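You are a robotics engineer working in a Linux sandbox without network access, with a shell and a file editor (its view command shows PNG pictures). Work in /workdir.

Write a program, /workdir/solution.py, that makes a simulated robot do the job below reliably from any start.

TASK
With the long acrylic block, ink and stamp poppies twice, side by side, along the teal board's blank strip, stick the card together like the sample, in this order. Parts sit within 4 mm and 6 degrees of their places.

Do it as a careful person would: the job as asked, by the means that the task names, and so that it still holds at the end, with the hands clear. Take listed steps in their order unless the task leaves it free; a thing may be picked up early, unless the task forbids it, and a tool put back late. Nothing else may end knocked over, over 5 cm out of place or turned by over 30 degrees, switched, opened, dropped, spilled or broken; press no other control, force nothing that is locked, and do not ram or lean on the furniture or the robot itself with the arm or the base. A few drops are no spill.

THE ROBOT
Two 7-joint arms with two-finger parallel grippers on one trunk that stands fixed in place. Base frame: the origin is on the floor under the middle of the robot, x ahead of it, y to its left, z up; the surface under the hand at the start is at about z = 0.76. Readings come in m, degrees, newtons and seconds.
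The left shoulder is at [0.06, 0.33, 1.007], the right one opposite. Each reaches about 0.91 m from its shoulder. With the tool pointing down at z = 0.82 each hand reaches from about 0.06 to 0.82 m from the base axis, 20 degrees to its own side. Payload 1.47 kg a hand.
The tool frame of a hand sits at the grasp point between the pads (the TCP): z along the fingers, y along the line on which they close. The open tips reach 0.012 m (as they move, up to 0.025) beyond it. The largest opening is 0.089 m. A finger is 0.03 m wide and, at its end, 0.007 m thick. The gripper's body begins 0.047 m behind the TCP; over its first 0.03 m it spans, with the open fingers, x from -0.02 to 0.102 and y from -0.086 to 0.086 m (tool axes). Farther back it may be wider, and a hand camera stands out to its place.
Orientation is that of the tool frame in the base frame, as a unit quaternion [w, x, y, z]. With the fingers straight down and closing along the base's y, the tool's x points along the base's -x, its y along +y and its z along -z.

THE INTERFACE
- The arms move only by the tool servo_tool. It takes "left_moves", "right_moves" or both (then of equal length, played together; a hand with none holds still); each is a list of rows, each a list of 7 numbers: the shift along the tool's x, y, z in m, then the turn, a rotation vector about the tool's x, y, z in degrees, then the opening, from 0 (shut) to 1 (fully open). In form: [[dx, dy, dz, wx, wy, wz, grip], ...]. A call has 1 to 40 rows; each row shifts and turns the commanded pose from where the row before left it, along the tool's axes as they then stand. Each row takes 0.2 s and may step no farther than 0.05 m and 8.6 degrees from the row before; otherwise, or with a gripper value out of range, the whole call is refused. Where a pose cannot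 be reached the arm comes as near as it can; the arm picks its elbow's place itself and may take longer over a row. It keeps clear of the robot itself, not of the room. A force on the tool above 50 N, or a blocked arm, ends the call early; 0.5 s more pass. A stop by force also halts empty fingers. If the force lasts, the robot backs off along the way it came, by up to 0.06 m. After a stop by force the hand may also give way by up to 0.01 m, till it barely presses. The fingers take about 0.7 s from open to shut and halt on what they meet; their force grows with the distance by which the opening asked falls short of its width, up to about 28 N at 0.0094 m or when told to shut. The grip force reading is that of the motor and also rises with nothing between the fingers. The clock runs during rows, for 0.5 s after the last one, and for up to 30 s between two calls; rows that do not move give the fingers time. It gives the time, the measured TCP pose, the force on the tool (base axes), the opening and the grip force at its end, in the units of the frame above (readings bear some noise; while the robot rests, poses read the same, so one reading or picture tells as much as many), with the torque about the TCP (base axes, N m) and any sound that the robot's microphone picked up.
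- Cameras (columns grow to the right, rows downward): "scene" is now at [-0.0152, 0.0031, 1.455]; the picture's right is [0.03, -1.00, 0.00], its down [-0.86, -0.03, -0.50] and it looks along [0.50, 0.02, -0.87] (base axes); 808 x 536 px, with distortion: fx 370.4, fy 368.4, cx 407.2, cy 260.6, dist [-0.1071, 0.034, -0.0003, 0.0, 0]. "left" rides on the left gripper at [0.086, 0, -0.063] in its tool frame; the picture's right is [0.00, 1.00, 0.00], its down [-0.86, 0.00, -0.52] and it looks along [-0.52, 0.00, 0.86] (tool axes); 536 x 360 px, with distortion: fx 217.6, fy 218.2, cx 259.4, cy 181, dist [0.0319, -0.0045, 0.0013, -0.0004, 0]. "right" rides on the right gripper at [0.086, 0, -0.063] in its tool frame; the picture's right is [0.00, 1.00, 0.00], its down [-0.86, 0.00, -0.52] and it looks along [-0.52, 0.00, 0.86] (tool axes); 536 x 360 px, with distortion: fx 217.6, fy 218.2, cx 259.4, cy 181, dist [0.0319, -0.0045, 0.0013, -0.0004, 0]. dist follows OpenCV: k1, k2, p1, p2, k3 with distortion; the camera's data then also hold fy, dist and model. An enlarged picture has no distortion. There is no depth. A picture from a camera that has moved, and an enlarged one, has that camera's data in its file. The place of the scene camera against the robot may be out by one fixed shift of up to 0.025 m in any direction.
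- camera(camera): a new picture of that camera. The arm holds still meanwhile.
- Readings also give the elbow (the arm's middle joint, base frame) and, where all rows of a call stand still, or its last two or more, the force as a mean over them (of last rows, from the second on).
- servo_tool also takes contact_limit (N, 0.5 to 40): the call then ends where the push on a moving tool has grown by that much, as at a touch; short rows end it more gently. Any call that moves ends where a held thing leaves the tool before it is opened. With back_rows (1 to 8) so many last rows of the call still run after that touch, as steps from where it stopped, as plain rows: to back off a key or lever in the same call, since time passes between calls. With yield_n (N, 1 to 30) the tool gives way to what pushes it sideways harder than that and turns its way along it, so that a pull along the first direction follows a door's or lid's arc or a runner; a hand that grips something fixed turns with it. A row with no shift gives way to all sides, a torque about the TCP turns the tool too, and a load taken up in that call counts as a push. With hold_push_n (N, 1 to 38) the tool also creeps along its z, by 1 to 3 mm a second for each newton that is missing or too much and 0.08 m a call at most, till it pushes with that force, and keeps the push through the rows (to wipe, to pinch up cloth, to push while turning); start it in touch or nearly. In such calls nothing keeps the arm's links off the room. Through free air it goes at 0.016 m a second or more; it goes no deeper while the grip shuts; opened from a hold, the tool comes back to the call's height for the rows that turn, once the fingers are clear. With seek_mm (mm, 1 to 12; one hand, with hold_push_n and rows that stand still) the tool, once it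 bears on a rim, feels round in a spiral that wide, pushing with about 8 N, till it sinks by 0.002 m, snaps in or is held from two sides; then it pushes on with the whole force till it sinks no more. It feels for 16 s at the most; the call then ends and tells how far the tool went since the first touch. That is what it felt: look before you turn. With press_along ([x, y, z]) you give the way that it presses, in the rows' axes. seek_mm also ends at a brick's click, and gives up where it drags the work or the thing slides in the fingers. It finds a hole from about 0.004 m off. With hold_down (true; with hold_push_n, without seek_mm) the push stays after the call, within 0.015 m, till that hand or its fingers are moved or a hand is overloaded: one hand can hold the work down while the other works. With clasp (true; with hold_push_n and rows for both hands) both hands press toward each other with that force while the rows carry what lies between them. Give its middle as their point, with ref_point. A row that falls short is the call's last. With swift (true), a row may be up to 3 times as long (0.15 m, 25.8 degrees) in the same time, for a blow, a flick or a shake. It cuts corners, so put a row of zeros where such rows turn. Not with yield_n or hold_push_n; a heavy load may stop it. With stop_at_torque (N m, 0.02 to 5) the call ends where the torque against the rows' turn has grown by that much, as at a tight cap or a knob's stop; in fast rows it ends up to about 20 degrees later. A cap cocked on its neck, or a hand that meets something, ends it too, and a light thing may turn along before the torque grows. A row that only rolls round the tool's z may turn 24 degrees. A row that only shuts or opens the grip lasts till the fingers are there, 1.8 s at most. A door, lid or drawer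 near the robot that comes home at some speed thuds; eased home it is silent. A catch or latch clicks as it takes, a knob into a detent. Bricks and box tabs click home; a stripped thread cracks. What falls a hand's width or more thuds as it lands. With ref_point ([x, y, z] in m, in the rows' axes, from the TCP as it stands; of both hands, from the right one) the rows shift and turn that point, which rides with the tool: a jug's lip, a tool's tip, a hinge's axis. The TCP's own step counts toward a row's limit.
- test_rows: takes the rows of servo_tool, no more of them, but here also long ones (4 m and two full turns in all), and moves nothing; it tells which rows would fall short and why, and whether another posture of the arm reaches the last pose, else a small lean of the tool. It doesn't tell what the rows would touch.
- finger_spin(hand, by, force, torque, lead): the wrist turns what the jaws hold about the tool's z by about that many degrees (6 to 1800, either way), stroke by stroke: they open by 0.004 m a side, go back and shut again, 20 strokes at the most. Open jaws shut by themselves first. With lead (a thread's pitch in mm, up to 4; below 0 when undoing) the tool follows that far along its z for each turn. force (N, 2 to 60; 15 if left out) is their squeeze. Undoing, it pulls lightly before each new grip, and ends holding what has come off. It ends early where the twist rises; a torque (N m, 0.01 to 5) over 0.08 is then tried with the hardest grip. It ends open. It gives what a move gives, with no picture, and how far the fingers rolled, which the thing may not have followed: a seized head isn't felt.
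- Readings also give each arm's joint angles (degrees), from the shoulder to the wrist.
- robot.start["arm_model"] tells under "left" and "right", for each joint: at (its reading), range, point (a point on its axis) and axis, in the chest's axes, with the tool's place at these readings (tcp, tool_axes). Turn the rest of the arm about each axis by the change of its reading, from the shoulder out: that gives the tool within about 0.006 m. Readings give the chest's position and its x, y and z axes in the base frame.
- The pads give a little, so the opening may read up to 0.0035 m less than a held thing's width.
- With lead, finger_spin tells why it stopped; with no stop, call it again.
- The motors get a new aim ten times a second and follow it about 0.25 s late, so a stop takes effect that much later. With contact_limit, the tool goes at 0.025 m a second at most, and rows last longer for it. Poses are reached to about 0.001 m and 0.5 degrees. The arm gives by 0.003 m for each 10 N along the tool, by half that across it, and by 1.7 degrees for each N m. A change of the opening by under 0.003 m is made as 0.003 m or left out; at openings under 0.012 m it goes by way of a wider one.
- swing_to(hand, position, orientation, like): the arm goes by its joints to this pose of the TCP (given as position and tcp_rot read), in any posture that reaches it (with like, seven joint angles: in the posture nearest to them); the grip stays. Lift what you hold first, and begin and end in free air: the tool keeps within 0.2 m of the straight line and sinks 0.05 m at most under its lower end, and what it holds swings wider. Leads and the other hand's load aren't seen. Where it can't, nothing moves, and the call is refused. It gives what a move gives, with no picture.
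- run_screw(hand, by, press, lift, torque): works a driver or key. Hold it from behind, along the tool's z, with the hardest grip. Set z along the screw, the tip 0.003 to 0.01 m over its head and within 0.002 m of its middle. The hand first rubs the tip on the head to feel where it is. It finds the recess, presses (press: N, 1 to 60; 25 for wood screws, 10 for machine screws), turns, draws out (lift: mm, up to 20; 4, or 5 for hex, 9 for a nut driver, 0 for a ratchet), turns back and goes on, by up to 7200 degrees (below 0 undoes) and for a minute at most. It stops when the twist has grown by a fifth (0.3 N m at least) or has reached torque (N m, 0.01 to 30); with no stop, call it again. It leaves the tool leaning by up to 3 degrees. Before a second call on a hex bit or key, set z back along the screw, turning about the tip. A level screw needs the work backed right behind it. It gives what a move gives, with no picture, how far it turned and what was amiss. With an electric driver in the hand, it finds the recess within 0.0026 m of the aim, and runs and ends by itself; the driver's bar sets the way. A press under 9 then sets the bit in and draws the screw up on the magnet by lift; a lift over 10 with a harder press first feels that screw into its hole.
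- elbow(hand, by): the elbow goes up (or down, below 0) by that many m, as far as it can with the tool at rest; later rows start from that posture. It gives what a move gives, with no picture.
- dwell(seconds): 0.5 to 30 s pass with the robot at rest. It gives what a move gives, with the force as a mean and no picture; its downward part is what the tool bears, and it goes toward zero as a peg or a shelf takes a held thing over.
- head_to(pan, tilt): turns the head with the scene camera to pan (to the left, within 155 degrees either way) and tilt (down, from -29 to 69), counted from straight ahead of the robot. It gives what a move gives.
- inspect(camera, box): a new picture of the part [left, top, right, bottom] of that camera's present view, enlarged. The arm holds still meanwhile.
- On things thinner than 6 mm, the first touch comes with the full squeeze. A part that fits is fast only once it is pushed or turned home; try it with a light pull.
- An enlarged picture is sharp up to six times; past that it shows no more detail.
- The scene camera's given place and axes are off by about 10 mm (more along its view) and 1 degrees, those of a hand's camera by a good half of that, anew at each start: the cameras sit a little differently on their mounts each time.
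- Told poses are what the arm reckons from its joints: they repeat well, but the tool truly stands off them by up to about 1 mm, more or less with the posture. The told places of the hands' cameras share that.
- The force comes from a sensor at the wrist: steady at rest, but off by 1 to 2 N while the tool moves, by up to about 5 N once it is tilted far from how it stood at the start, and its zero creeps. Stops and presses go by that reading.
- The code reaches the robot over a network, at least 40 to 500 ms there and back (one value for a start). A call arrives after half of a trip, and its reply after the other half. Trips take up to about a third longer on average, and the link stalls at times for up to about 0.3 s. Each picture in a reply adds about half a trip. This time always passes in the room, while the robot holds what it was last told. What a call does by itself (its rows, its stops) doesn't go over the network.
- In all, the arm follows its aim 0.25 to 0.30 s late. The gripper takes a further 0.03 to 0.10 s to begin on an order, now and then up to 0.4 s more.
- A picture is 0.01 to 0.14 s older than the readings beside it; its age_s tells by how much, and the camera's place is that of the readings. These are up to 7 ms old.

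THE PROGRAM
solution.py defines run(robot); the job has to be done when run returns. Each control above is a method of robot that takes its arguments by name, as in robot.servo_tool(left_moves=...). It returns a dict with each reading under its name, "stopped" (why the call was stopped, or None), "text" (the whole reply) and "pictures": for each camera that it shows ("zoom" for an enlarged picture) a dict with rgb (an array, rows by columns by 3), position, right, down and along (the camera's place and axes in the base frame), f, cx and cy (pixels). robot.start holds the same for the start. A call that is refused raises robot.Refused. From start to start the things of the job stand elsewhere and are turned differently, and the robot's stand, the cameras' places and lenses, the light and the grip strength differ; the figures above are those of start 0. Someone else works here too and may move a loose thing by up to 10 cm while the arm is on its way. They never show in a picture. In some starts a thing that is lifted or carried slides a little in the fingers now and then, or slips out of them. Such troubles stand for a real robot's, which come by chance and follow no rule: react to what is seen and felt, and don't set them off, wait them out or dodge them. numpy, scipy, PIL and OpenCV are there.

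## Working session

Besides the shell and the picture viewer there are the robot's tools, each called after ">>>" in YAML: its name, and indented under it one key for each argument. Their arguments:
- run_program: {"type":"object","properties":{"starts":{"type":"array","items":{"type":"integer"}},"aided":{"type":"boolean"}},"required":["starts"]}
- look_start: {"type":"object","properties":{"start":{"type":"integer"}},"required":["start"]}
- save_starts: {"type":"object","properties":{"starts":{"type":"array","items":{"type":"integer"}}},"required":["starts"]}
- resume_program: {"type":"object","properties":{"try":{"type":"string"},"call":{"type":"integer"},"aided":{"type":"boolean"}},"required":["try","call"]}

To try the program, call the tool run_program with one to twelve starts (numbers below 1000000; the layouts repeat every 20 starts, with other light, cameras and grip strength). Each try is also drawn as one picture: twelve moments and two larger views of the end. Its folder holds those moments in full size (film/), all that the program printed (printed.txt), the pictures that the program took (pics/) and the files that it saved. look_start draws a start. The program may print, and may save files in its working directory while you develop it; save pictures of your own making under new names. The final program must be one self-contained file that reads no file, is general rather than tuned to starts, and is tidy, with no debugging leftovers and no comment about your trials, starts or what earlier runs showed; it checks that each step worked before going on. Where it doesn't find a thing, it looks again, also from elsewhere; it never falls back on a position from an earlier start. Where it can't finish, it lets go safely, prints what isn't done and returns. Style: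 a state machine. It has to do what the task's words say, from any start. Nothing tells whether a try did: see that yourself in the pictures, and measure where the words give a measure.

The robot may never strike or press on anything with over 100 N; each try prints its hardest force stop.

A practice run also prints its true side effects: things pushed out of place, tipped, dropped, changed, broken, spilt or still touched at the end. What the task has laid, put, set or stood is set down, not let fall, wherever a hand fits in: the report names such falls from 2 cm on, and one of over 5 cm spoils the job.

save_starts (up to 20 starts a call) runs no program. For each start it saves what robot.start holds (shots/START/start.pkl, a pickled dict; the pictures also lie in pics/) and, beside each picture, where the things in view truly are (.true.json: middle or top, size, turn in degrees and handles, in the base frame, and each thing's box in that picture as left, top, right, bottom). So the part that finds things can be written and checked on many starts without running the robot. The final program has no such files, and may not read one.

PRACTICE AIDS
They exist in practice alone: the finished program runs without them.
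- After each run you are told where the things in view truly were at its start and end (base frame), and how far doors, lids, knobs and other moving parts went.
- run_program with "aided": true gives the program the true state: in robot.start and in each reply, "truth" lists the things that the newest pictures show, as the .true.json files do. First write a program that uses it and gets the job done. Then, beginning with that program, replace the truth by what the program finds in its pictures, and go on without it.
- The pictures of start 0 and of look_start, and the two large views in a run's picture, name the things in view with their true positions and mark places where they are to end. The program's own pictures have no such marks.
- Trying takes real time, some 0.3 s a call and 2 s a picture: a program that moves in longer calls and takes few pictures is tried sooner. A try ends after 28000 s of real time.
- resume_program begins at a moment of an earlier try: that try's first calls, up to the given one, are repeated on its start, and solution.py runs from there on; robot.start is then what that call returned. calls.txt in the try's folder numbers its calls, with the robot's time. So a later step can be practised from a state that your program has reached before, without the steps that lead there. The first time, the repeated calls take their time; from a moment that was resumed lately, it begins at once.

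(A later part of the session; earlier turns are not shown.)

```bash
cd /workdir; sed -n 1,480p solution.py
```

```text
"""Stamp two poppy prints on the blank strip, then stick the card together like the sample.

Flat things are described in their own frame: axis a points to the top of the finished
card, axis b to its left. Sizes in the drawings are in mm, everything else is in m,
degrees and N. The job itself is the state machine `Job` at the end of the file.
"""
from contextlib import suppress
from dataclasses import dataclass, field
from enum import Enum, auto

import cv2
import numpy as np
from scipy.optimize import least_squares
from scipy.spatial.transform import Rotation

MM = 0.001

# Heights in the base frame. Each hand ties its own readings to them by touching the card.
TABLE_Z = 0.760
LABEL_Z = 0.764          # back of the stamp, seen through the block
BOARD_Z = 0.771
CARD_Z = 0.7726
FELT_Z = 0.778
STAND_Z = 0.7788         # top of the little stands that hold the parts ready
EASEL_Z = 0.892
TRAVEL_Z = 0.94          # an empty hand clears the easel here
PAPER = 0.0024           # thickness of a part with its sticky foam


# ---------------------------------------------------------------- plane geometry

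def rot2(degrees):
    c, s = np.cos(np.radians(degrees)), np.sin(np.radians(degrees))
    return np.array([[c, -s], [s, c]])


def wrap(degrees, period=360.0):
    return (degrees + period / 2) % period - period / 2


def lift(xy, z):
    xy = np.asarray(xy, float)
    return np.concatenate([xy, np.broadcast_to(z, xy.shape[:-1])[..., None]], axis=-1)


def prism(outline, low, high):
    return np.vstack([lift(outline, low), lift(outline, high)])


def rectangle(a, b, centre=(0, 0)):
    return (np.array([[-a, -b], [a, -b], [a, b], [-a, b]]) / 2 + centre) * MM


def circle(radius, centre=(0, 0), degrees=np.arange(0, 360, 10)):
    turn = np.radians(degrees)
    return (radius * np.stack([np.cos(turn), np.sin(turn)], axis=1) + centre) * MM


def depth_in(outline, xy):
    """How far a point lies inside an outline; negative outside."""
    return cv2.pointPolygonTest(np.float32(outline / MM), tuple(float(v) for v in xy / MM), True) * MM


def edge_points(outline, spacing):
    """Points along an anticlockwise outline, with their outward normals."""
    points, normals = [], []
    for p, q in zip(outline, np.roll(outline, -1, axis=0)):
        length = np.linalg.norm(q - p)
        if length > 0:
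            count = max(1, int(length / spacing))
            points += [p + (q - p) * (i + 0.5) / count for i in range(count)]
            normals += [np.array([q[1] - p[1], p[0] - q[0]]) / length] * count
    return np.array(points), np.array(normals)


def clearance(outline, others):
    """The least gap between an outline and others; negative where they overlap."""
    points = np.vstack([outline, edge_points(outline, 2 * MM)[0]])
    return min((-depth_in(other, point) for other in others for point in points), default=1.0)


class Pose:
    """Place and turn of a flat thing. p * q is q, given in p's frame, seen from outside."""

    def __init__(self, xy=(0, 0), yaw=0.0):
        self.xy, self.yaw = np.array(xy, float), float(yaw)

    def at(self, local):
        return self.xy + np.asarray(local, float) @ rot2(self.yaw).T

    def local(self, xy):
        return (np.asarray(xy, float) - self.xy) @ rot2(self.yaw)

    def inverse(self):
        return Pose(self.local((0, 0)), -self.yaw)

    def __mul__(self, other):
        return Pose(self.at(other.xy), self.yaw + other.yaw)

    def distance(self, other):
        return float(np.linalg.norm(self.xy - other.xy))

    def close_to(self, other, distance, degrees, period=360.0):
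        return self.distance(other) <= distance and abs(wrap(self.yaw - other.yaw, period)) <= degrees

    def turned_towards(self, yaw, period):
        """The same pose of a symmetric thing, named by the turn that is nearest to yaw."""
        return Pose(self.xy, yaw + wrap(self.yaw - yaw, period))


def spot(a, b, yaw=0.0):
    return Pose((a * MM, b * MM), yaw)


# ---------------------------------------------------------------- colours

def ramp(value, low, high):
    return np.clip((value - low) / (high - low), 0, 1)


def warmth(rgb):
    return (rgb[..., 0] - rgb[..., 1]) / (rgb[..., 0] + rgb[..., 1] + 10)


def yellowness(rgb):
    return (rgb[..., 1] - rgb[..., 2]) / (rgb[..., 1] + rgb[..., 2] + 10)


def teal(rgb):
    return ramp(warmth(rgb), -0.05, -0.17) * ramp(rgb.max(axis=-1), 30, 60)


def pale(rgb):
    return ramp(warmth(rgb), -0.17, -0.04) * ramp(rgb.max(axis=-1), 30, 70)


def white(rgb):
    return pale(rgb) * ramp(yellowness(rgb), 0.12, 0.05)


def red(rgb):
    return ramp(warmth(rgb) - np.maximum(yellowness(rgb), 0), 0.08, 0.35)


def orange(rgb):
    return ramp(yellowness(rgb), 0.08, 0.33) * ramp(warmth(rgb), -0.1, 0.05)


def green(rgb):
    return ramp(yellowness(rgb), 0.04, 0.22) * ramp(warmth(rgb), -0.02, -0.14)


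def black(rgb):
    """Graded, so that neither a highlight nor the blur of a bright neighbour eats much of it."""
    return ramp(rgb.max(axis=-1), 180, 0) * ramp(np.ptp(rgb, axis=-1), 85, 0) * ramp(warmth(rgb), -0.26, 0) / 2


def navy(rgb):
    rgb = cv2.GaussianBlur(rgb, (0, 0), 0.8)
    return ramp(warmth(rgb) + yellowness(rgb), -0.08, -0.3) * ramp(rgb.max(axis=-1), 150, 100)


def brightness(rgb):
    return rgb[..., 2] / 128


def inked(rgb):
    """Thin dark marks, whatever the light on the paper around them."""
    grey = rgb.mean(axis=-1)
    return 2 * (1 - grey / (cv2.morphologyEx(grey, cv2.MORPH_CLOSE, np.ones((13, 13))) + 5))


# ---------------------------------------------------------------- pictures

class View:
    """A picture with its camera. fix corrects the told mount: a shift and a rotation vector."""

    def __init__(self, picture, fix=np.zeros(6)):
        self.picture = picture
        told = np.array([picture['right'], picture['down'], picture['along']], float).T
        self.origin = np.array(picture['position'], float) + told @ fix[:3]
        self.axes = told @ Rotation.from_rotvec(fix[3:]).as_matrix()
        self.focal = np.array([picture['f'], picture.get('fy', picture['f'])], float)
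        self.centre = np.array([picture['cx'], picture['cy']], float)
        self.dist = np.array(picture.get('dist', np.zeros(5)), float)
        self.clear = np.ones(picture['rgb'].shape[:2], np.uint8)

    def project(self, points):
        seen = (points - self.origin) @ self.axes
        flat = np.clip(seen[..., :2] / np.maximum(seen[..., 2:], 1e-3), -1.8, 1.8)
        x, y = flat[..., 0], flat[..., 1]
        k1, k2, p1, p2, k3 = self.dist
        r2 = x * x + y * y
        radial = 1 + r2 * (k1 + r2 * (k2 + r2 * k3))
        bent = np.stack([x * radial + 2 * p1 * x * y + p2 * (r2 + 2 * x * x),
                         y * radial + 2 * p2 * x * y + p1 * (r2 + 2 * y * y)], axis=-1)
        return bent * self.focal + self.centre

    def ground(self, pixels, z):
        """Where the rays through these pixels meet the level z."""
        flat = ((pixels - self.centre) / self.focal).reshape(-1, 1, 2)
        rays = lift(cv2.undistortPoints(flat, np.eye(3), self.dist).reshape(-1, 2), 1.0) @ self.axes.T
        return self.origin[:2] + rays[:, :2] * ((z - self.origin[2]) / rays[:, 2:])

    def hide(self, corners):
        """Leave the convex body with these corners out of all measurements."""
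        body = (corners[:, None] + (corners - corners[:, None]) * np.linspace(0, 1, 9)[:, None, None, None])
        body = body.reshape(-1, 3)
        body = body[(body - self.origin) @ self.axes[:, 2] > 0.005]
        if len(body) >= 3:
            cv2.fillConvexPoly(self.clear, cv2.convexHull(self.project(body).astype(np.int32)), 0)

    def sample(self, colour, points, blur=0.0):
        """A colour measure at a 2-D array of points, and which of them are in sight."""
        pixels = self.project(points).astype(np.float32)
        measure = colour(self.picture['rgb'].astype(np.float32)).astype(np.float32)
        if blur:
            distance = np.linalg.norm(points.mean(axis=(0, 1)) - self.origin)
            measure = cv2.GaussianBlur(measure, (0, 0), blur * self.focal[0] / distance)
        return (cv2.remap(measure, pixels, None, cv2.INTER_LINEAR),
                cv2.remap(self.clear, pixels, None, cv2.INTER_NEAREST).astype(np.float32))

    def plan(self, colour, pose, z, half, cell, blur=0.0):
        """The level z around a pose as seen from above; columns run along a, rows along b."""
        a, b = (np.arange(-n, n + 1) * cell for n in np.broadcast_to(half, 2))
        return self.sample(colour, lift(pose.at(np.stack(np.meshgrid(a, b), axis=-1)), z), blur)


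class Pattern:
    """How a flat thing looks from above in one colour measure: values, and where they count."""

    def __init__(self, colour, outline, band, cell=0.25 * MM, blur=0.5 * MM, least=0.6):
        """A filled outline, judged within band of its edge; a match must reach the quality least."""
        self.colour, self.band, self.cell, self.blur, self.least = colour, band, cell, blur, least
        self.extent = np.abs(outline).max(axis=0) + band
        self.half = np.ceil(self.extent / cell).astype(int)
        self.values = np.zeros(2 * self.half[::-1] + 1, np.float32)
        self.paint(outline, 1.0)
        inside = self.values.astype(np.uint8)
        from_edge = sum(cv2.distanceTransform(side, cv2.DIST_L2, 3) for side in (inside, 1 - inside))
        self.inside = self.values.copy()
        self.weights = np.float32(from_edge * cell <= band)

    def paint(self, outline, value):
        corners = np.round((outline / self.cell + self.half) * 16).astype(np.int32)
        cv2.fillPoly(self.values, [corners], value, shift=4)

    def resampled(self, cell, blur):
        half = np.ceil(self.extent / cell).astype(int)
        scale = self.cell / cell
        shrink = np.column_stack([np.eye(2) * scale, half - self.half * scale])
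        soft = [cv2.GaussianBlur(self.values, (0, 0), blur / self.cell),
                cv2.GaussianBlur(self.weights, (0, 0), 0.4 / scale)]
        return half, [cv2.warpAffine(layer, shrink, tuple(int(n) for n in 2 * half + 1)) for layer in soft]


def correlate(image, clear, values, weights):
    """Normalised correlation over the pixels in sight, for every shift of the pattern."""
    def total(layer, kernel):
        return cv2.matchTemplate(layer, kernel, cv2.TM_CCORR)

    values = values - np.float32(np.average(values, weights=weights))
    count = total(clear, weights) + 1e-3
    image_sum, pattern_sum = total(clear * image, weights), total(clear, weights * values)
    image_spread = total(clear * image ** 2, weights) - image_sum ** 2 / count
    pattern_spread = total(clear, weights * values ** 2) - pattern_sum ** 2 / count
    shared = total(clear * image, weights * values) - image_sum * pattern_sum / count
    spread = np.maximum(pattern_spread * (image_spread + 0.004 * count), 1e-6)
    in_sight = pattern_spread / np.sum(weights * values ** 2)
    return shared / np.sqrt(spread) * ramp(in_sight, 0.2, 0.4)


def best_pose(view, pattern, near, z, reach, turn, cell):
    """One pass over all shifts within reach and all turns within turn, on a grid of cell."""
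    blur = max(0.6 * cell, pattern.blur)
    half, (values, weights) = pattern.resampled(cell, blur)
    shifts = int(np.ceil(reach / cell))
    radius = int(np.hypot(*half) + 1.42 * shifts) + 1
    layers = view.plan(pattern.colour, near, z, radius, cell, 0.8 * blur)
    step = np.degrees(1.5 / np.hypot(*half))
    steps = int(np.ceil(turn / step))
    best = Pose(near.xy, near.yaw), -1.0
    for yaw in np.linspace(-turn, turn, 2 * steps + 1):
        turned = np.column_stack([rot2(yaw), radius - rot2(yaw) @ (half + shifts)])
        size = tuple(int(n) for n in 2 * (half + shifts) + 1)
        image, clear = (cv2.warpAffine(layer, turned, size, flags=cv2.INTER_LINEAR | cv2.WARP_INVERSE_MAP)
                        for layer in layers)
        _, quality, _, peak = cv2.minMaxLoc(correlate(image, clear, values, weights))
        if quality > best[1]:
            best = near * Pose(yaw=yaw) * Pose((np.array(peak) - shifts) * cell), quality
    return best, step


def match(view, pattern, near, z, reach, turn):
    """The pose at level z where the pattern fits best, from coarse to fine, and how well it fits."""
    cell = max(min(reach / 8, pattern.band / 2), pattern.cell)
    while True:
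        (near, quality), step = best_pose(view, pattern, near, z, reach, turn, cell)
        if cell <= pattern.cell:
            return near, quality
        reach, turn, cell = 2 * cell, min(turn, 1.5 * step), max(cell / 2.5, pattern.cell)


def find_edges(view, card, points, normals, reach):
    """Where the pale card gives way to teal near these points of its outline,
    which of them are in sight, and which of those show a sound edge."""
    points, normals = card.at(points), normals @ rot2(card.yaw).T
    steps = np.linspace(-reach, reach, 41)
    lines = lift(points[:, None] + steps[:, None] * normals[:, None], CARD_Z)
    profile, clear = view.sample(lambda rgb: rgb[..., 0], lines)
    fall = -np.gradient(cv2.GaussianBlur(profile, (9, 1), 1.5), axis=1)
    around_peak = np.abs(np.arange(len(steps)) - fall.argmax(axis=1)[:, None]) <= 8
    weight = np.maximum(fall - 0.5 * fall.max(axis=1)[:, None], 0) * around_peak + 1e-12
    offset = weight @ steps / weight.sum(axis=1)
    in_sight = clear.all(axis=1)
    sound = in_sight & (np.abs(offset) < 0.85 * reach) & (profile[:, 0] > 1.2 * profile[:, -1])
    return points + offset[:, None] * normals, in_sight, sound


def fit_card(view, near):
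    """The card's exact pose from its edges; None unless both long and short ones bear it out."""
    points, normals = edge_points(CARD_OUTLINE, 1.5 * MM)
    change = np.zeros(3)

    def gaps(x):
        return np.sum(((near * spot(*x)).local(found) - points) * normals, axis=1) / MM

    for reach in (3.5 * MM, 1.5 * MM):
        found, in_sight, sound = find_edges(view, near * spot(*change), points, normals, reach)
        change = least_squares(lambda x: np.r_[gaps(x)[sound], 0.3 * x], change, loss='cauchy', f_scale=0.4).x
    agree = sound & (np.abs(gaps(change)) < 0.7)
    if all(np.sum(agree & side) >= max(4, np.sum(in_sight & side) / 2) for side in np.abs(normals.T) > 0.5):
        return near * spot(*change)
    return None


def fit_camera(sightings):
    """From (view, rough pose) of the card seen several ways: the camera's fix, the card's
    pose, and the share of its edge that agrees with them."""
    points, normals = edge_points(CARD_OUTLINE, 3 * MM)
    views, poses = zip(*sightings)
    fix, card = np.zeros(6), poses[-1]
    for reach in (8 * MM, 4 * MM, 2.5 * MM):
        edges = []
        for view, pose in zip(views, poses):
            view = View(view.picture, fix)
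            found, _, sound = find_edges(view, pose, points, normals, reach)
            if sound.sum() > 10:
                edges.append((view.picture, view.project(lift(found[sound], CARD_Z)), sound))

        def misfit(x):
            pose = Pose(x[6:8], x[8])
            gaps = [np.sum((pose.local(View(picture, x[:6]).ground(pixels, CARD_Z)) - points[sound])
                           * normals[sound], axis=1) / MM for picture, pixels, sound in edges]
            return np.concatenate(gaps + [x[:3] / 0.01, x[3:6] / 0.02])

        fit = least_squares(misfit, np.r_[fix, card.xy, card.yaw], loss='cauchy', f_scale=0.4,
                            x_scale=[1e-3] * 8 + [0.1])
        fix, card = fit.x[:6], Pose(fit.x[6:8], fit.x[8])
        poses = [card] * len(views)
    return fix, card, np.sum(np.abs(fit.fun) < 0.6) / (len(points) * len(views))


# ---------------------------------------------------------------- the things of the job

CARD_OUTLINE = rectangle(108, 139.7)
BOARD_OUTLINE = rectangle(210, 510, (40, 0))         # in the card's frame, like the easel
EASEL_OUTLINE = rectangle(72, 152, (109, 0))
BLOCK_OUTLINE = rectangle(59, 148)
STRIP_OUTLINE = rectangle(57, 140)
BORDER_OUTLINE = rectangle(10, 140)
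BANNER_OUTLINE = np.array([(-10, -32), (0, -27), (10, -32), (10, 32), (0, 27), (-10, 32)]) * MM
POPPY_OUTLINE = circle(12.6, degrees=np.arange(0, 360, 36))
PETALS_OUTLINE = np.vstack([circle(6.6, rot2(turn) @ (6.7, 0), turn + np.linspace(-72, 72, 9))
                            for turn in range(0, 360, 72)])
CENTRE_OUTLINE = circle(6)
LABEL_OUTLINE = np.array([(-25, -35), (-16.5, -37.2), (1.5, -38), (17.7, -27.4), (24.7, -9.2),
                          (24.5, 11.3), (18, 26), (2.5, 38), (-25, 35.3)]) * MM
FELT_OUTLINE = rectangle(47, 75)

# The stamp's picture is a line of grass under flowers, given as (a, b, radius).
# The upper flowers are drawn differently on the stamp's label.
GRASS_OUTLINE = rectangle(2, 67, (-22.3, 0))
LOW_FLOWERS = [(-12.1, 24, 3.8), (-11.8, 7.5, 3.8), (-11.8, -6.7, 3.8), (-12, -23.5, 3.8), (-0.4, 30.3, 5.3),
               (-2.8, 15.1, 5), (1.9, 0.2, 6), (-2.7, -14.4, 5), (-0.2, -29.6, 5.3)]
PRINT_FLOWERS = LOW_FLOWERS + [(11, 21.3, 5.8), (16.6, 7.7, 6.2), (16.6, -6.7, 6.2), (11, -20.7, 6.2)]
LABEL_FLOWERS = LOW_FLOWERS + [(11.5, 14.3, 6.5), (16.5, -4, 5.5), (15.7, -17.7, 5), (10.8, -26.7, 4.5)]
PRINT_PLACES = [spot(0, 33.5), spot(0, -33.5)]       # in the strip's frame


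def draw_poppies(pattern, flowers, paper, ink):
    for a, b, radius in flowers:
        for size, value in ((radius + 0.3, ink), (radius - 0.3, paper), (0.4 * radius, ink)):
            pattern.paint(circle(size, (a, b)), value)
    pattern.paint(GRASS_OUTLINE, (paper + ink) / 2)
    return pattern


def label_pattern():
    pattern = Pattern(brightness, LABEL_OUTLINE, 3 * MM, 0.3 * MM, blur=1 * MM, least=0.45)
    pattern.weights, pattern.values = np.maximum(pattern.weights, pattern.inside), 0.3 + 0.7 * pattern.inside
    return draw_poppies(pattern, LABEL_FLOWERS, 1.0, -1.0)


def print_pattern():
    pattern = Pattern(inked, rectangle(48, 66), 3 * MM, 0.3 * MM, blur=0.8 * MM, least=0.4)
    pattern.weights, pattern.values = pattern.inside, np.zeros_like(pattern.values)
    return draw_poppies(pattern, PRINT_FLOWERS, 0.0, 1.0)


def photo_pattern(view, outline, pose, z):
    """The ink marks within an outline, just as they look in this view."""
    pattern = Pattern(inked, 0.95 * outline, 4 * MM, blur=0.7 * MM, least=0.7)
    pattern.values, clear = view.plan(inked, pose, z, pattern.half, pattern.cell)
    pattern.weights = pattern.inside * clear
    return pattern


@dataclass(eq=False)
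class Thing:
    """Something flat that a hand has to find."""
    name: str
    hand: 'Hand'
    pattern: Pattern
    outline: np.ndarray
    symmetry: int                # it looks the same again after this turn; 0 if it is round
    pose: Pose                   # where it was last seen or is expected
    base: float                  # the height that it rests at
    face: float = PAPER          # how far above its base the pattern lies
    thickness: float = PAPER
    bite: float = 8.4 * MM       # how far under its top the fingertips grip it, so that it may slide a little
    place: Pose = None           # where the sample has it, in the card's frame
    beneath: 'Thing' = None      # the part that it goes on, if not on the card itself
    press_spots: tuple = (0,)    # in mm along b
    slack: int = 0               # how far from its middle it may be gripped, in mm along b
    flats: tuple = (0,)          # the directions across which it can be gripped
    stand: Pose = None           # where it lay ready, in the card's frame
    held: Pose = None            # while in the fingers: its pose in the hand's frame ...
    hang: float = 0.0            # ... and how far its base hangs under the TCP
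    stuck: bool = False
    brushed: bool = False
    picks: int = 0
    nudges: int = 0
    wipes: int = 0
    failed_grips: list = field(default_factory=list)

    @property
    def width(self):
        return np.ptp(self.outline, axis=0).min()

    @property
    def depth(self):
        """How far it or the fingertips that hold it reach under the TCP."""
        return max(self.hang, tip_reach(self.width))

    @property
    def ends(self):
        """Where along b the fingertips can push its ends sideways."""
        b = max(self.outline[:, 1].max() - 22 * MM, 0)
        return {b, -b}

    @property
    def place_z(self):
        return CARD_Z + (PAPER if self.beneath else 0)

    def find_in(self, view, near, base, reach, turn):
        """Its pose in a view, if it lies within reach and turn of near, and the quality of the match."""
        pose, quality = match(view, self.pattern, near, base + self.face, reach, min(turn, self.symmetry / 2))
        expected = pose.distance(near) < 4 * MM          # there a weaker match will do
        if quality < self.pattern.least - 0.1 * expected:
            return None, quality
        return pose.turned_towards(near.yaw, self.symmetry or 360), quality

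    def grips(self):
        """Poses of the hand, in this thing's frame, from which the fingers close across its width."""
        return [spot(0, b, flat + side) for b in range(-self.slack, self.slack + 1, 5)
                for flat in self.flats for side in (90, -90)]


def card_parts(card, left, right):
```

```bash
cd /workdir; sed -n 480,900p solution.py
```

```text
def card_parts(card, left, right):
    """The parts in the order of assembly: where they lie ready, and where the sample has them."""
    def part(name, hand, colour, outline, symmetry, stand, place, looks=None, band=3, **details):
        pattern = Pattern(colour, outline if looks is None else looks, band * MM, least=0.67)
        return Thing(name, hand, pattern, outline, symmetry, card * stand, STAND_Z, place=place, stand=stand, **details)

    border = dict(press_spots=(35, -35), slack=60)
    flower = dict(looks=PETALS_OUTLINE, flats=(18, 54, 90, 126, 162))
    dome = dict(looks=circle(5.3), band=4.5, thickness=5 * MM, bite=6 * MM, flats=range(0, 180, 15))
    poppies = [part('orange poppy', left, orange, POPPY_OUTLINE, 72, spot(48, 126), spot(-40, -52), **flower),
               part('red poppy', left, red, POPPY_OUTLINE, 72, spot(48, 198), spot(-40, -21), **flower)]
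    return [
        part('strip', right, white, STRIP_OUTLINE, 180, spot(-8, -172), spot(13.5, 0),
             press_spots=(35, -35), slack=40),
        part('lower border', right, red, BORDER_OUTLINE, 180, spot(70, -172), spot(-20.5, 0), **border),
        part('upper border', right, red, BORDER_OUTLINE, 180, spot(112, -172), spot(47.5, 0), **border),
        *poppies,
        part('banner', left, green, BANNER_OUTLINE, 180, spot(108, 160), spot(-40, 32), slack=25),
        *(part(f"{poppy.name}'s centre", left, black, CENTRE_OUTLINE, 0, spot(-64, 0) * poppy.stand, poppy.place,
               beneath=poppy, **dome) for poppy in poppies),
    ]


# ---------------------------------------------------------------- the hands

OPEN = 0.0888
GOOD_POSTURE = [25, -45, -50, 125, -35, 90, -110]
CAMERA_OUTLINE = rectangle(40, 50, (-82, 0))         # in the hand's frame
TIPS_OUTLINE = rectangle(12, 30)                     # the shut fingertips, closing along a
TIPS_EDGE = 4 * MM                                   # from their middle to the edge of their flat end


class Setback(Exception):
    """A step did not work out; the job recovers and tries it again."""


def tip_reach(opening):
    """How far the fingertips stand beyond the TCP: they swing on links 55 mm long."""
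    return 0.055 * np.sqrt(1 - (0.6448 - (OPEN - opening) / 0.11) ** 2) - 0.029


def downward(yaw):
    return Rotation.from_euler('yz', (180, yaw), degrees=True)


class Hand:
    """An arm with its fingers pointing down. In the hand's flat frame they close along
    the second axis, and the camera rides on the negative side of the first."""

    def __init__(self, robot, side):
        self.robot, self.side = robot, side
        self.sign = 1 if side == 'left' else -1
        self.reading = robot.start
        self.fix, self.level = np.zeros(6), 0.0      # corrections of its camera and its heights
        self.card = None                             # the card's pose as this hand sees it
        self.tare, self.parked, self.leaning = np.zeros(3), False, False
        self.opening, self.yaw = float(self.read('finger_gap')), 0.0
        self.follow()

    def read(self, name):
        return np.array(self.reading[f'{self.side}_{name}'], float)

    @property
    def position(self):
        return self.read('position') - (0, 0, self.level)

    @property
    def rotation(self):
        return Rotation.from_quat(np.roll(self.read('tcp_rot'), -1))

    @property
    def pose(self):
        x, y, _ = self.rotation.apply((-1, 0, 0))
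        return Pose(self.position[:2], np.degrees(np.arctan2(y, x))).turned_towards(self.yaw, 360)

    @property
    def holding(self):
        return self.read('grasp_force') > 3 and self.read('finger_gap') > max(self.opening, 4 * MM)

    @property
    def push(self):
        """The force on the tool, over what it read before the last touch."""
        return self.read('force') - self.tare

    def follow(self):
        """Take the measured pose as the commanded one, as the robot does after a stop."""
        self.aim, self.axes, self.yaw = self.position, self.rotation, self.pose.yaw

    def row_to(self, aim, axes):
        back = self.axes.inv()
        row = [*back.apply(aim - self.aim), *(back * axes).as_rotvec(degrees=True), min(self.opening / OPEN, 1.0)]
        self.aim, self.axes = aim, axes
        return [float(value) for value in row]

    def send(self, rows, **options):
        """Play rows; True if they ended at a touch that was asked for."""
        self.reading = self.robot.servo_tool(**{f'{self.side}_moves': rows}, **options)
        self.parked = False
        stopped = self.reading['stopped']
        if not stopped and np.linalg.norm(self.position - self.aim) < 0.015:
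            return False
        self.follow()
        if stopped and 'contact_limit' in options and 'left the tool' not in stopped:
            return True
        raise Setback(stopped or f'the {self.side} arm fell short')

    def move(self, *waypoints, step=0.03):
        """Go upright in straight lines through (pose, height) waypoints."""
        if self.leaning:
            self.lean(np.zeros(3))
        path = [np.r_[self.aim, self.yaw]]
        for pose, z in waypoints:
            goal = np.r_[pose.xy, z, pose.yaw]
            change = goal - path[-1]
            count = np.ceil(max(np.linalg.norm(change[:3]) / step, abs(change[3]) / 7, 1))
            path += list(np.linspace(path[-1], goal, int(count) + 1)[1:])
        for first in range(1, len(path), 24):
            stretch = path[first:first + 24]
            self.yaw = stretch[-1][3]
            self.send([self.row_to(point[:3], downward(point[3])) for point in stretch])

    def shift(self, by, **options):
        """Move without turning."""
        count = int(max(1, np.ceil(np.linalg.norm(by) / 0.03)))
        return self.send([self.row_to(self.aim + np.asarray(by) / count, self.axes) for _ in range(count)], **options)

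    def lean(self, turn):
        """Tilt about the fingertips, by this rotation vector from upright."""
        reach = (0, 0, tip_reach(self.opening))
        tips = self.aim + self.axes.apply(reach)
        goal = Rotation.from_rotvec(turn, degrees=True) * downward(self.yaw)
        halfway = Rotation.concatenate([self.axes, goal]).mean()
        self.leaning = True
        self.send([self.row_to(tips - axes.apply(reach), axes) for axes in (halfway, goal)])
        self.leaning = bool(np.any(turn))

    def rise_to(self, z):
        if self.aim[2] < z - MM:
            self.shift((0, 0, z - self.aim[2]))

    def set_opening(self, opening):
        self.opening = min(opening, OPEN)
        self.shift((0, 0, 0))

    def fly(self, pose, z, opening=None):
        """Go to a pose over the top of everything, unless it is close by."""
        cruise = max(z, self.aim[2], 0 if self.pose.close_to(pose, 0.02, 20) else TRAVEL_Z)
        self.rise_to(cruise)
        self.opening = self.opening if opening is None else min(opening, OPEN)
        self.move((pose, cruise), (pose, z), step=0.04)

    def settle(self, pose, z):
        """Go to a pose and make up for what the joints lag behind."""
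        for _ in range(4):
            self.move((pose, z))
            lag, twist = self.position - self.aim, (self.rotation * self.axes.inv()).as_rotvec()
            if np.abs(lag).max() < 0.4 * MM and np.degrees(np.abs(twist).max()) < 0.3:
                return
            self.aim, self.axes = self.aim + 0.7 * lag, Rotation.from_rotvec(0.7 * twist) * self.axes

    def touch(self, lowest):
        """Sink gently to the height lowest; True if the hand met something on the way."""
        self.tare = self.read('force')
        for _ in range(3):
            if not self.shift((0, 0, lowest - self.aim[2]), contact_limit=2.0):
                return False
            if self.push[2] > 0.25:
                break
        return True

    def press(self, force, seconds, rest=0.0):
        """From a touch, push down without dragging what lies beneath; then ease off to rest below the touch."""
        end = self.aim - (0, 0, rest)
        for _ in range(10):
            if self.push[2] > 0.92 * force:
                break
            self.shift(MM * np.r_[0.12 * self.push[:2], -0.3 * min(force - self.push[2], 5)])
        else:
            raise Setback('nothing bore the push')
        self.reading = self.robot.dwell(seconds=seconds)
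        self.send([self.row_to(self.aim + (end - self.aim) / left, self.axes) for left in (3, 2, 1)])

    def dab(self, force):
        """From just above something, push it briefly with this force and rise again; True if it bore the push."""
        down, up = [-3] + [-0.4] * 22, [0, 3, 3]
        rows = [self.row_to(self.aim + (0, 0, step * MM), self.axes) for step in down + up]
        without_touch = self.aim[2]
        self.send(rows, contact_limit=force, back_rows=len(up))
        self.follow()
        return self.position[2] > without_touch + 2 * MM

    def park(self):
        """Lift the hand and swing it aside, into a posture that suits the whole job."""
        if self.parked:
            return
        with suppress(Setback):
            self.rise_to(TRAVEL_Z)
        with suppress(Setback):
            self.move((Pose((0.35, 0.25 * self.sign), self.yaw), 1.08), step=0.04)
        position, yaw = [0.35, 0.5 * self.sign, 1.08], 90.0 * self.sign
        self.reading = self.robot.swing_to(hand=self.side, position=position, like=GOOD_POSTURE,
                                           orientation=np.roll(downward(yaw).as_quat(), 1).tolist())
        self.yaw, self.parked = yaw, True
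        self.follow()

    def look(self):
        """A view from this hand's camera, without its fingers."""
        picture = self.robot.camera(camera=self.side)['pictures'][self.side]
        view = View({**picture, 'position': np.subtract(picture['position'], (0, 0, self.level))}, self.fix)
        gap = self.read('finger_gap')
        tip = tip_reach(gap)
        finger = np.array([(x, y, z) for half, thick, z in ((0.014, 0.009, tip), (0.018, 0.016, tip - 0.03),
                                                            (0.02, 0.03, -0.06))
                           for x in (-half, half) for y in (gap / 2, gap / 2 + thick)])
        for side in (1, -1):
            view.hide(self.position + self.rotation.apply(finger * (1, side, 1)))
        return view


# ---------------------------------------------------------------- the job

INK_FORCE, STAMP_FORCE, STICK_FORCE = 14.0, 20.0, 7.0
BLOCK_CARRY_Z = 0.80     # heights of a carried thing's base: low, in case it slips out
PART_CARRY_Z = 0.7875
LANE = 18 * MM           # parts travel along this line of the card, clear of easel and stands
GAP = 1.8 * MM           # left between neighbours, so that none comes to lie on another's edge
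LEAN = 8.0               # of a hand that presses a part on: a finger's edge clings less than the flat tips
WIPE = 3 * MM            # the fingertips slide this far to come off a part that clings to them
SUPPORTS = (TABLE_Z, BOARD_Z, CARD_Z, CARD_Z + PAPER, STAND_Z, STAND_Z + PAPER)
MOST_PICKS, MOST_NUDGES, MOST_WIPES, MOST_SETBACKS, MOST_STAMPINGS = 8, 6, 6, 8, 4


class State(Enum):
    SURVEY = auto()          # arms aside; find board, ink pad and block
    CALIBRATE = auto()       # each hand measures its camera and its height on the card
    FIND = auto()            # look at the thing in turn and decide what it needs
    PICK = auto()
    INK = auto()
    STAMP = auto()
    CHECK_PRINT = auto()
    PUT_BACK = auto()        # the block
    LAY = auto()             # a part
    BRUSH = auto()           # off a neighbour's edge
    NUDGE = auto()           # into its place
    PRESS = auto()
    WIPE_OFF = auto()        # the fingertips from a part that clings to them
    NEXT = auto()
    RECOVER = auto()
    FINISH = auto()
    DONE = auto()


class Job:
    """Each state is the method of its name and returns the next state; a Setback leads to RECOVER."""

    def __init__(self, robot):
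        self.robot = robot
        self.left, self.right = Hand(robot, 'left'), Hand(robot, 'right')
        self.card_pattern = Pattern(pale, CARD_OUTLINE, 8 * MM, 0.5 * MM, least=0.45)
        self.print_pattern = print_pattern()
        self.block = self.pad = self.strip = self.block_home = self.label_photo = None
        self.parts, self.to_do = [], []
        self.calibrated = False
        self.block_step = State.INK                  # what comes next with the block in hand
        self.prints = self.stampings = self.setbacks = 0
        self.flaws = []

    def run(self):
        state = State.SURVEY
        while state is not State.DONE:
            try:
                state = getattr(self, state.name.lower())()
            except (Setback, self.robot.Refused) as trouble:
                print(f'{state.name.lower()}: {trouble}')
                self.setbacks += 1
                if state is State.FINISH:
                    break
                state = State.RECOVER if self.setbacks <= MOST_SETBACKS else State.FINISH
        self.report()

    @property
    def thing(self):
        return self.to_do[0]

    # ------------------------------------------------------------ states

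    def survey(self):
        for hand in (self.left, self.right):
            hand.park()
        card = self.find_board()
        self.left.card = self.right.card = card
        self.parts = card_parts(card, self.left, self.right)
        self.strip = self.parts[0]
        beside_board = card * spot(150, -370)
        self.block = Thing('acrylic block', self.right, label_pattern(), BLOCK_OUTLINE, 360, beside_board,
                           TABLE_Z, face=LABEL_Z - TABLE_Z, thickness=0.02, bite=16 * MM)
        self.pad = Thing('ink pad', self.right, Pattern(navy, FELT_OUTLINE, 5 * MM), FELT_OUTLINE, 180,
                         beside_board, TABLE_Z, 0.0125)
        self.to_do = [self.block] + self.parts
        for thing in (self.block, self.pad):
            self.search_with_head(thing)
        return State.CALIBRATE

    def calibrate(self):
        rough = self.right.card
        self.calibrate_hand(self.left)
        self.left.park()
        self.right.card = self.left.card
        self.calibrate_hand(self.right)
        for part in self.parts:
            part.pose = part.hand.card * part.stand
        for thing in (self.block, self.pad):
            thing.pose = self.right.card * rough.inverse() * thing.pose
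        self.locate(self.pad)
        self.calibrated = True
        return State.FIND

    def find(self):
        thing = self.thing
        self.other_hand().park()
        view = self.locate(thing)
        if thing is self.block:
            if self.block_home is None:
                self.block_home, self.label_photo = thing.pose, photo_pattern(view, LABEL_OUTLINE, thing.pose, LABEL_Z)
            at_home = thing.pose.close_to(self.block_home, 0.035, 15) and thing.base == TABLE_Z
            return State.NEXT if self.prints == len(PRINT_PLACES) and at_home else State.PICK
        if thing is self.strip and thing.pattern.colour is white:
            self.judge_prints(view)
            thing.pattern = photo_pattern(view, thing.outline, thing.pose, thing.base + thing.face)
        if self.card_has_moved(thing.hand, view):
            return State.FIND
        if thing.stuck:
            if not self.in_place(thing, 4 * MM, 6):
                self.flaws.append(f'the {thing.name} is stuck off its place')
            return State.NEXT
        if not self.in_place(thing, 15 * MM, 36 if thing.slack == 0 else 10):
            return State.PICK
        gap = clearance(thing.pose.at(thing.outline), self.stuck_outlines(thing.hand, thing.place_z))
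        if gap < GAP / 2 and not thing.brushed:
            return State.BRUSH
        straight = min(4.0, np.degrees(4.4 * MM / np.ptp(thing.outline[:, 1])))
        return State.PRESS if self.in_place(thing, 3 * MM, straight) or thing.nudges >= MOST_NUDGES else State.NUDGE

    def pick(self):
        thing, hand = self.thing, self.thing.hand
        if thing.picks >= MOST_PICKS:
            return State.FINISH
        thing.picks += 1
        pose = self.best_grip(thing)[0]
        thing.failed_grips.append(pose)
        top = thing.base + thing.thickness + tip_reach(thing.width)      # the hand's height with the tips at its top
        swing = tip_reach(thing.width) - tip_reach(hand.opening)         # the tips sink as they close
        hand.fly(pose, top + 0.02, self.opening_for(thing))
        hand.settle(pose, top + 5 * MM)
        if hand.touch(top - thing.bite):
            if hand.position[2] + swing > top - (12 * MM if thing is self.block else MM):
                raise Setback(f'the fingers landed on something at the {thing.name}')
            hand.shift((0, 0, swing))
        hand.set_opening(0 if thing is self.block else thing.width - 4 * MM)
        if not hand.holding:
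            raise Setback(f'the fingers missed the {thing.name}')
        thing.failed_grips.clear()
        thing.held, thing.hang, thing.brushed = pose.inverse() * thing.pose, hand.position[2] - thing.base, False
        if self.block_step is State.STAMP:
            self.block_step = State.INK
        self.measure_grip(thing)
        hand.rise_to(self.carry_height(thing))
        return self.use_for(thing)

    def ink(self):
        self.locate(self.pad)
        felt = self.pad.pose.turned_towards(self.right.card.yaw, 180)
        for a in (2.5, -2.5):    # the felt is hardly larger than the stamp
            self.set_stamp_on(felt * spot(a, 0), FELT_Z)
            if self.block.hang - tip_reach(self.block.width) > 10 * MM:
                self.release(self.block, FELT_Z)     # it has slid down: take it anew while the pad bears it
                return State.FIND
            self.right.press(INK_FORCE, 0.5)
        self.block_step = State.STAMP
        return self.block_step

    def stamp(self):
        self.locate(self.strip)
        self.set_stamp_on(self.strip.pose * PRINT_PLACES[self.prints], self.strip.base + PAPER)
        self.block_step = State.CHECK_PRINT
        self.stampings += 1
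        self.right.press(STAMP_FORCE, 1.5)
        return self.block_step

    def check_print(self):
        self.go_beside(self.pad)
        view = self.head_view(self.strip.pose, 0.12)
        strip, _ = self.strip.find_in(view, self.strip.pose, self.strip.base, 0.05, 10)
        if strip is None:
            raise Setback('the strip is out of sight')
        place = strip * PRINT_PLACES[self.prints]
        if match(view, self.print_pattern, place, self.strip.base + PAPER, 12 * MM, 8)[1] >= self.print_pattern.least:
            self.prints += 1
        elif self.stampings >= MOST_STAMPINGS:
            return State.FINISH
        self.block_step = State.INK if self.prints < len(PRINT_PLACES) else State.PUT_BACK
        return self.block_step

    def put_back(self):
        hand, block = self.right, self.block
        for a, b in ((0, 0), (30, 0), (-30, 0), (0, 30), (0, -30)):
            self.bring_block(self.block_home * spot(a, b), TABLE_Z + 0.02)
            if hand.touch(TABLE_Z + block.hang - 5 * MM) and hand.position[2] - block.hang < TABLE_Z + 4 * MM:
                self.release(block, TABLE_Z)
                return State.FIND
        raise Setback('there is no room for the block')

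    def lay(self):
        part, hand = self.thing, self.thing.hand
        hover = part.place_z + 7 * MM + part.depth
        self.carry(part, hand.card * part.place)
        hand.move((self.hand_pose(part, hand.card * part.place), hover))
        if self.card_has_moved(hand, self.look_past_load(hand)):
            return State.LAY
        pose = self.hand_pose(part, self.aim_for(part))
        hand.fly(pose, hover)
```

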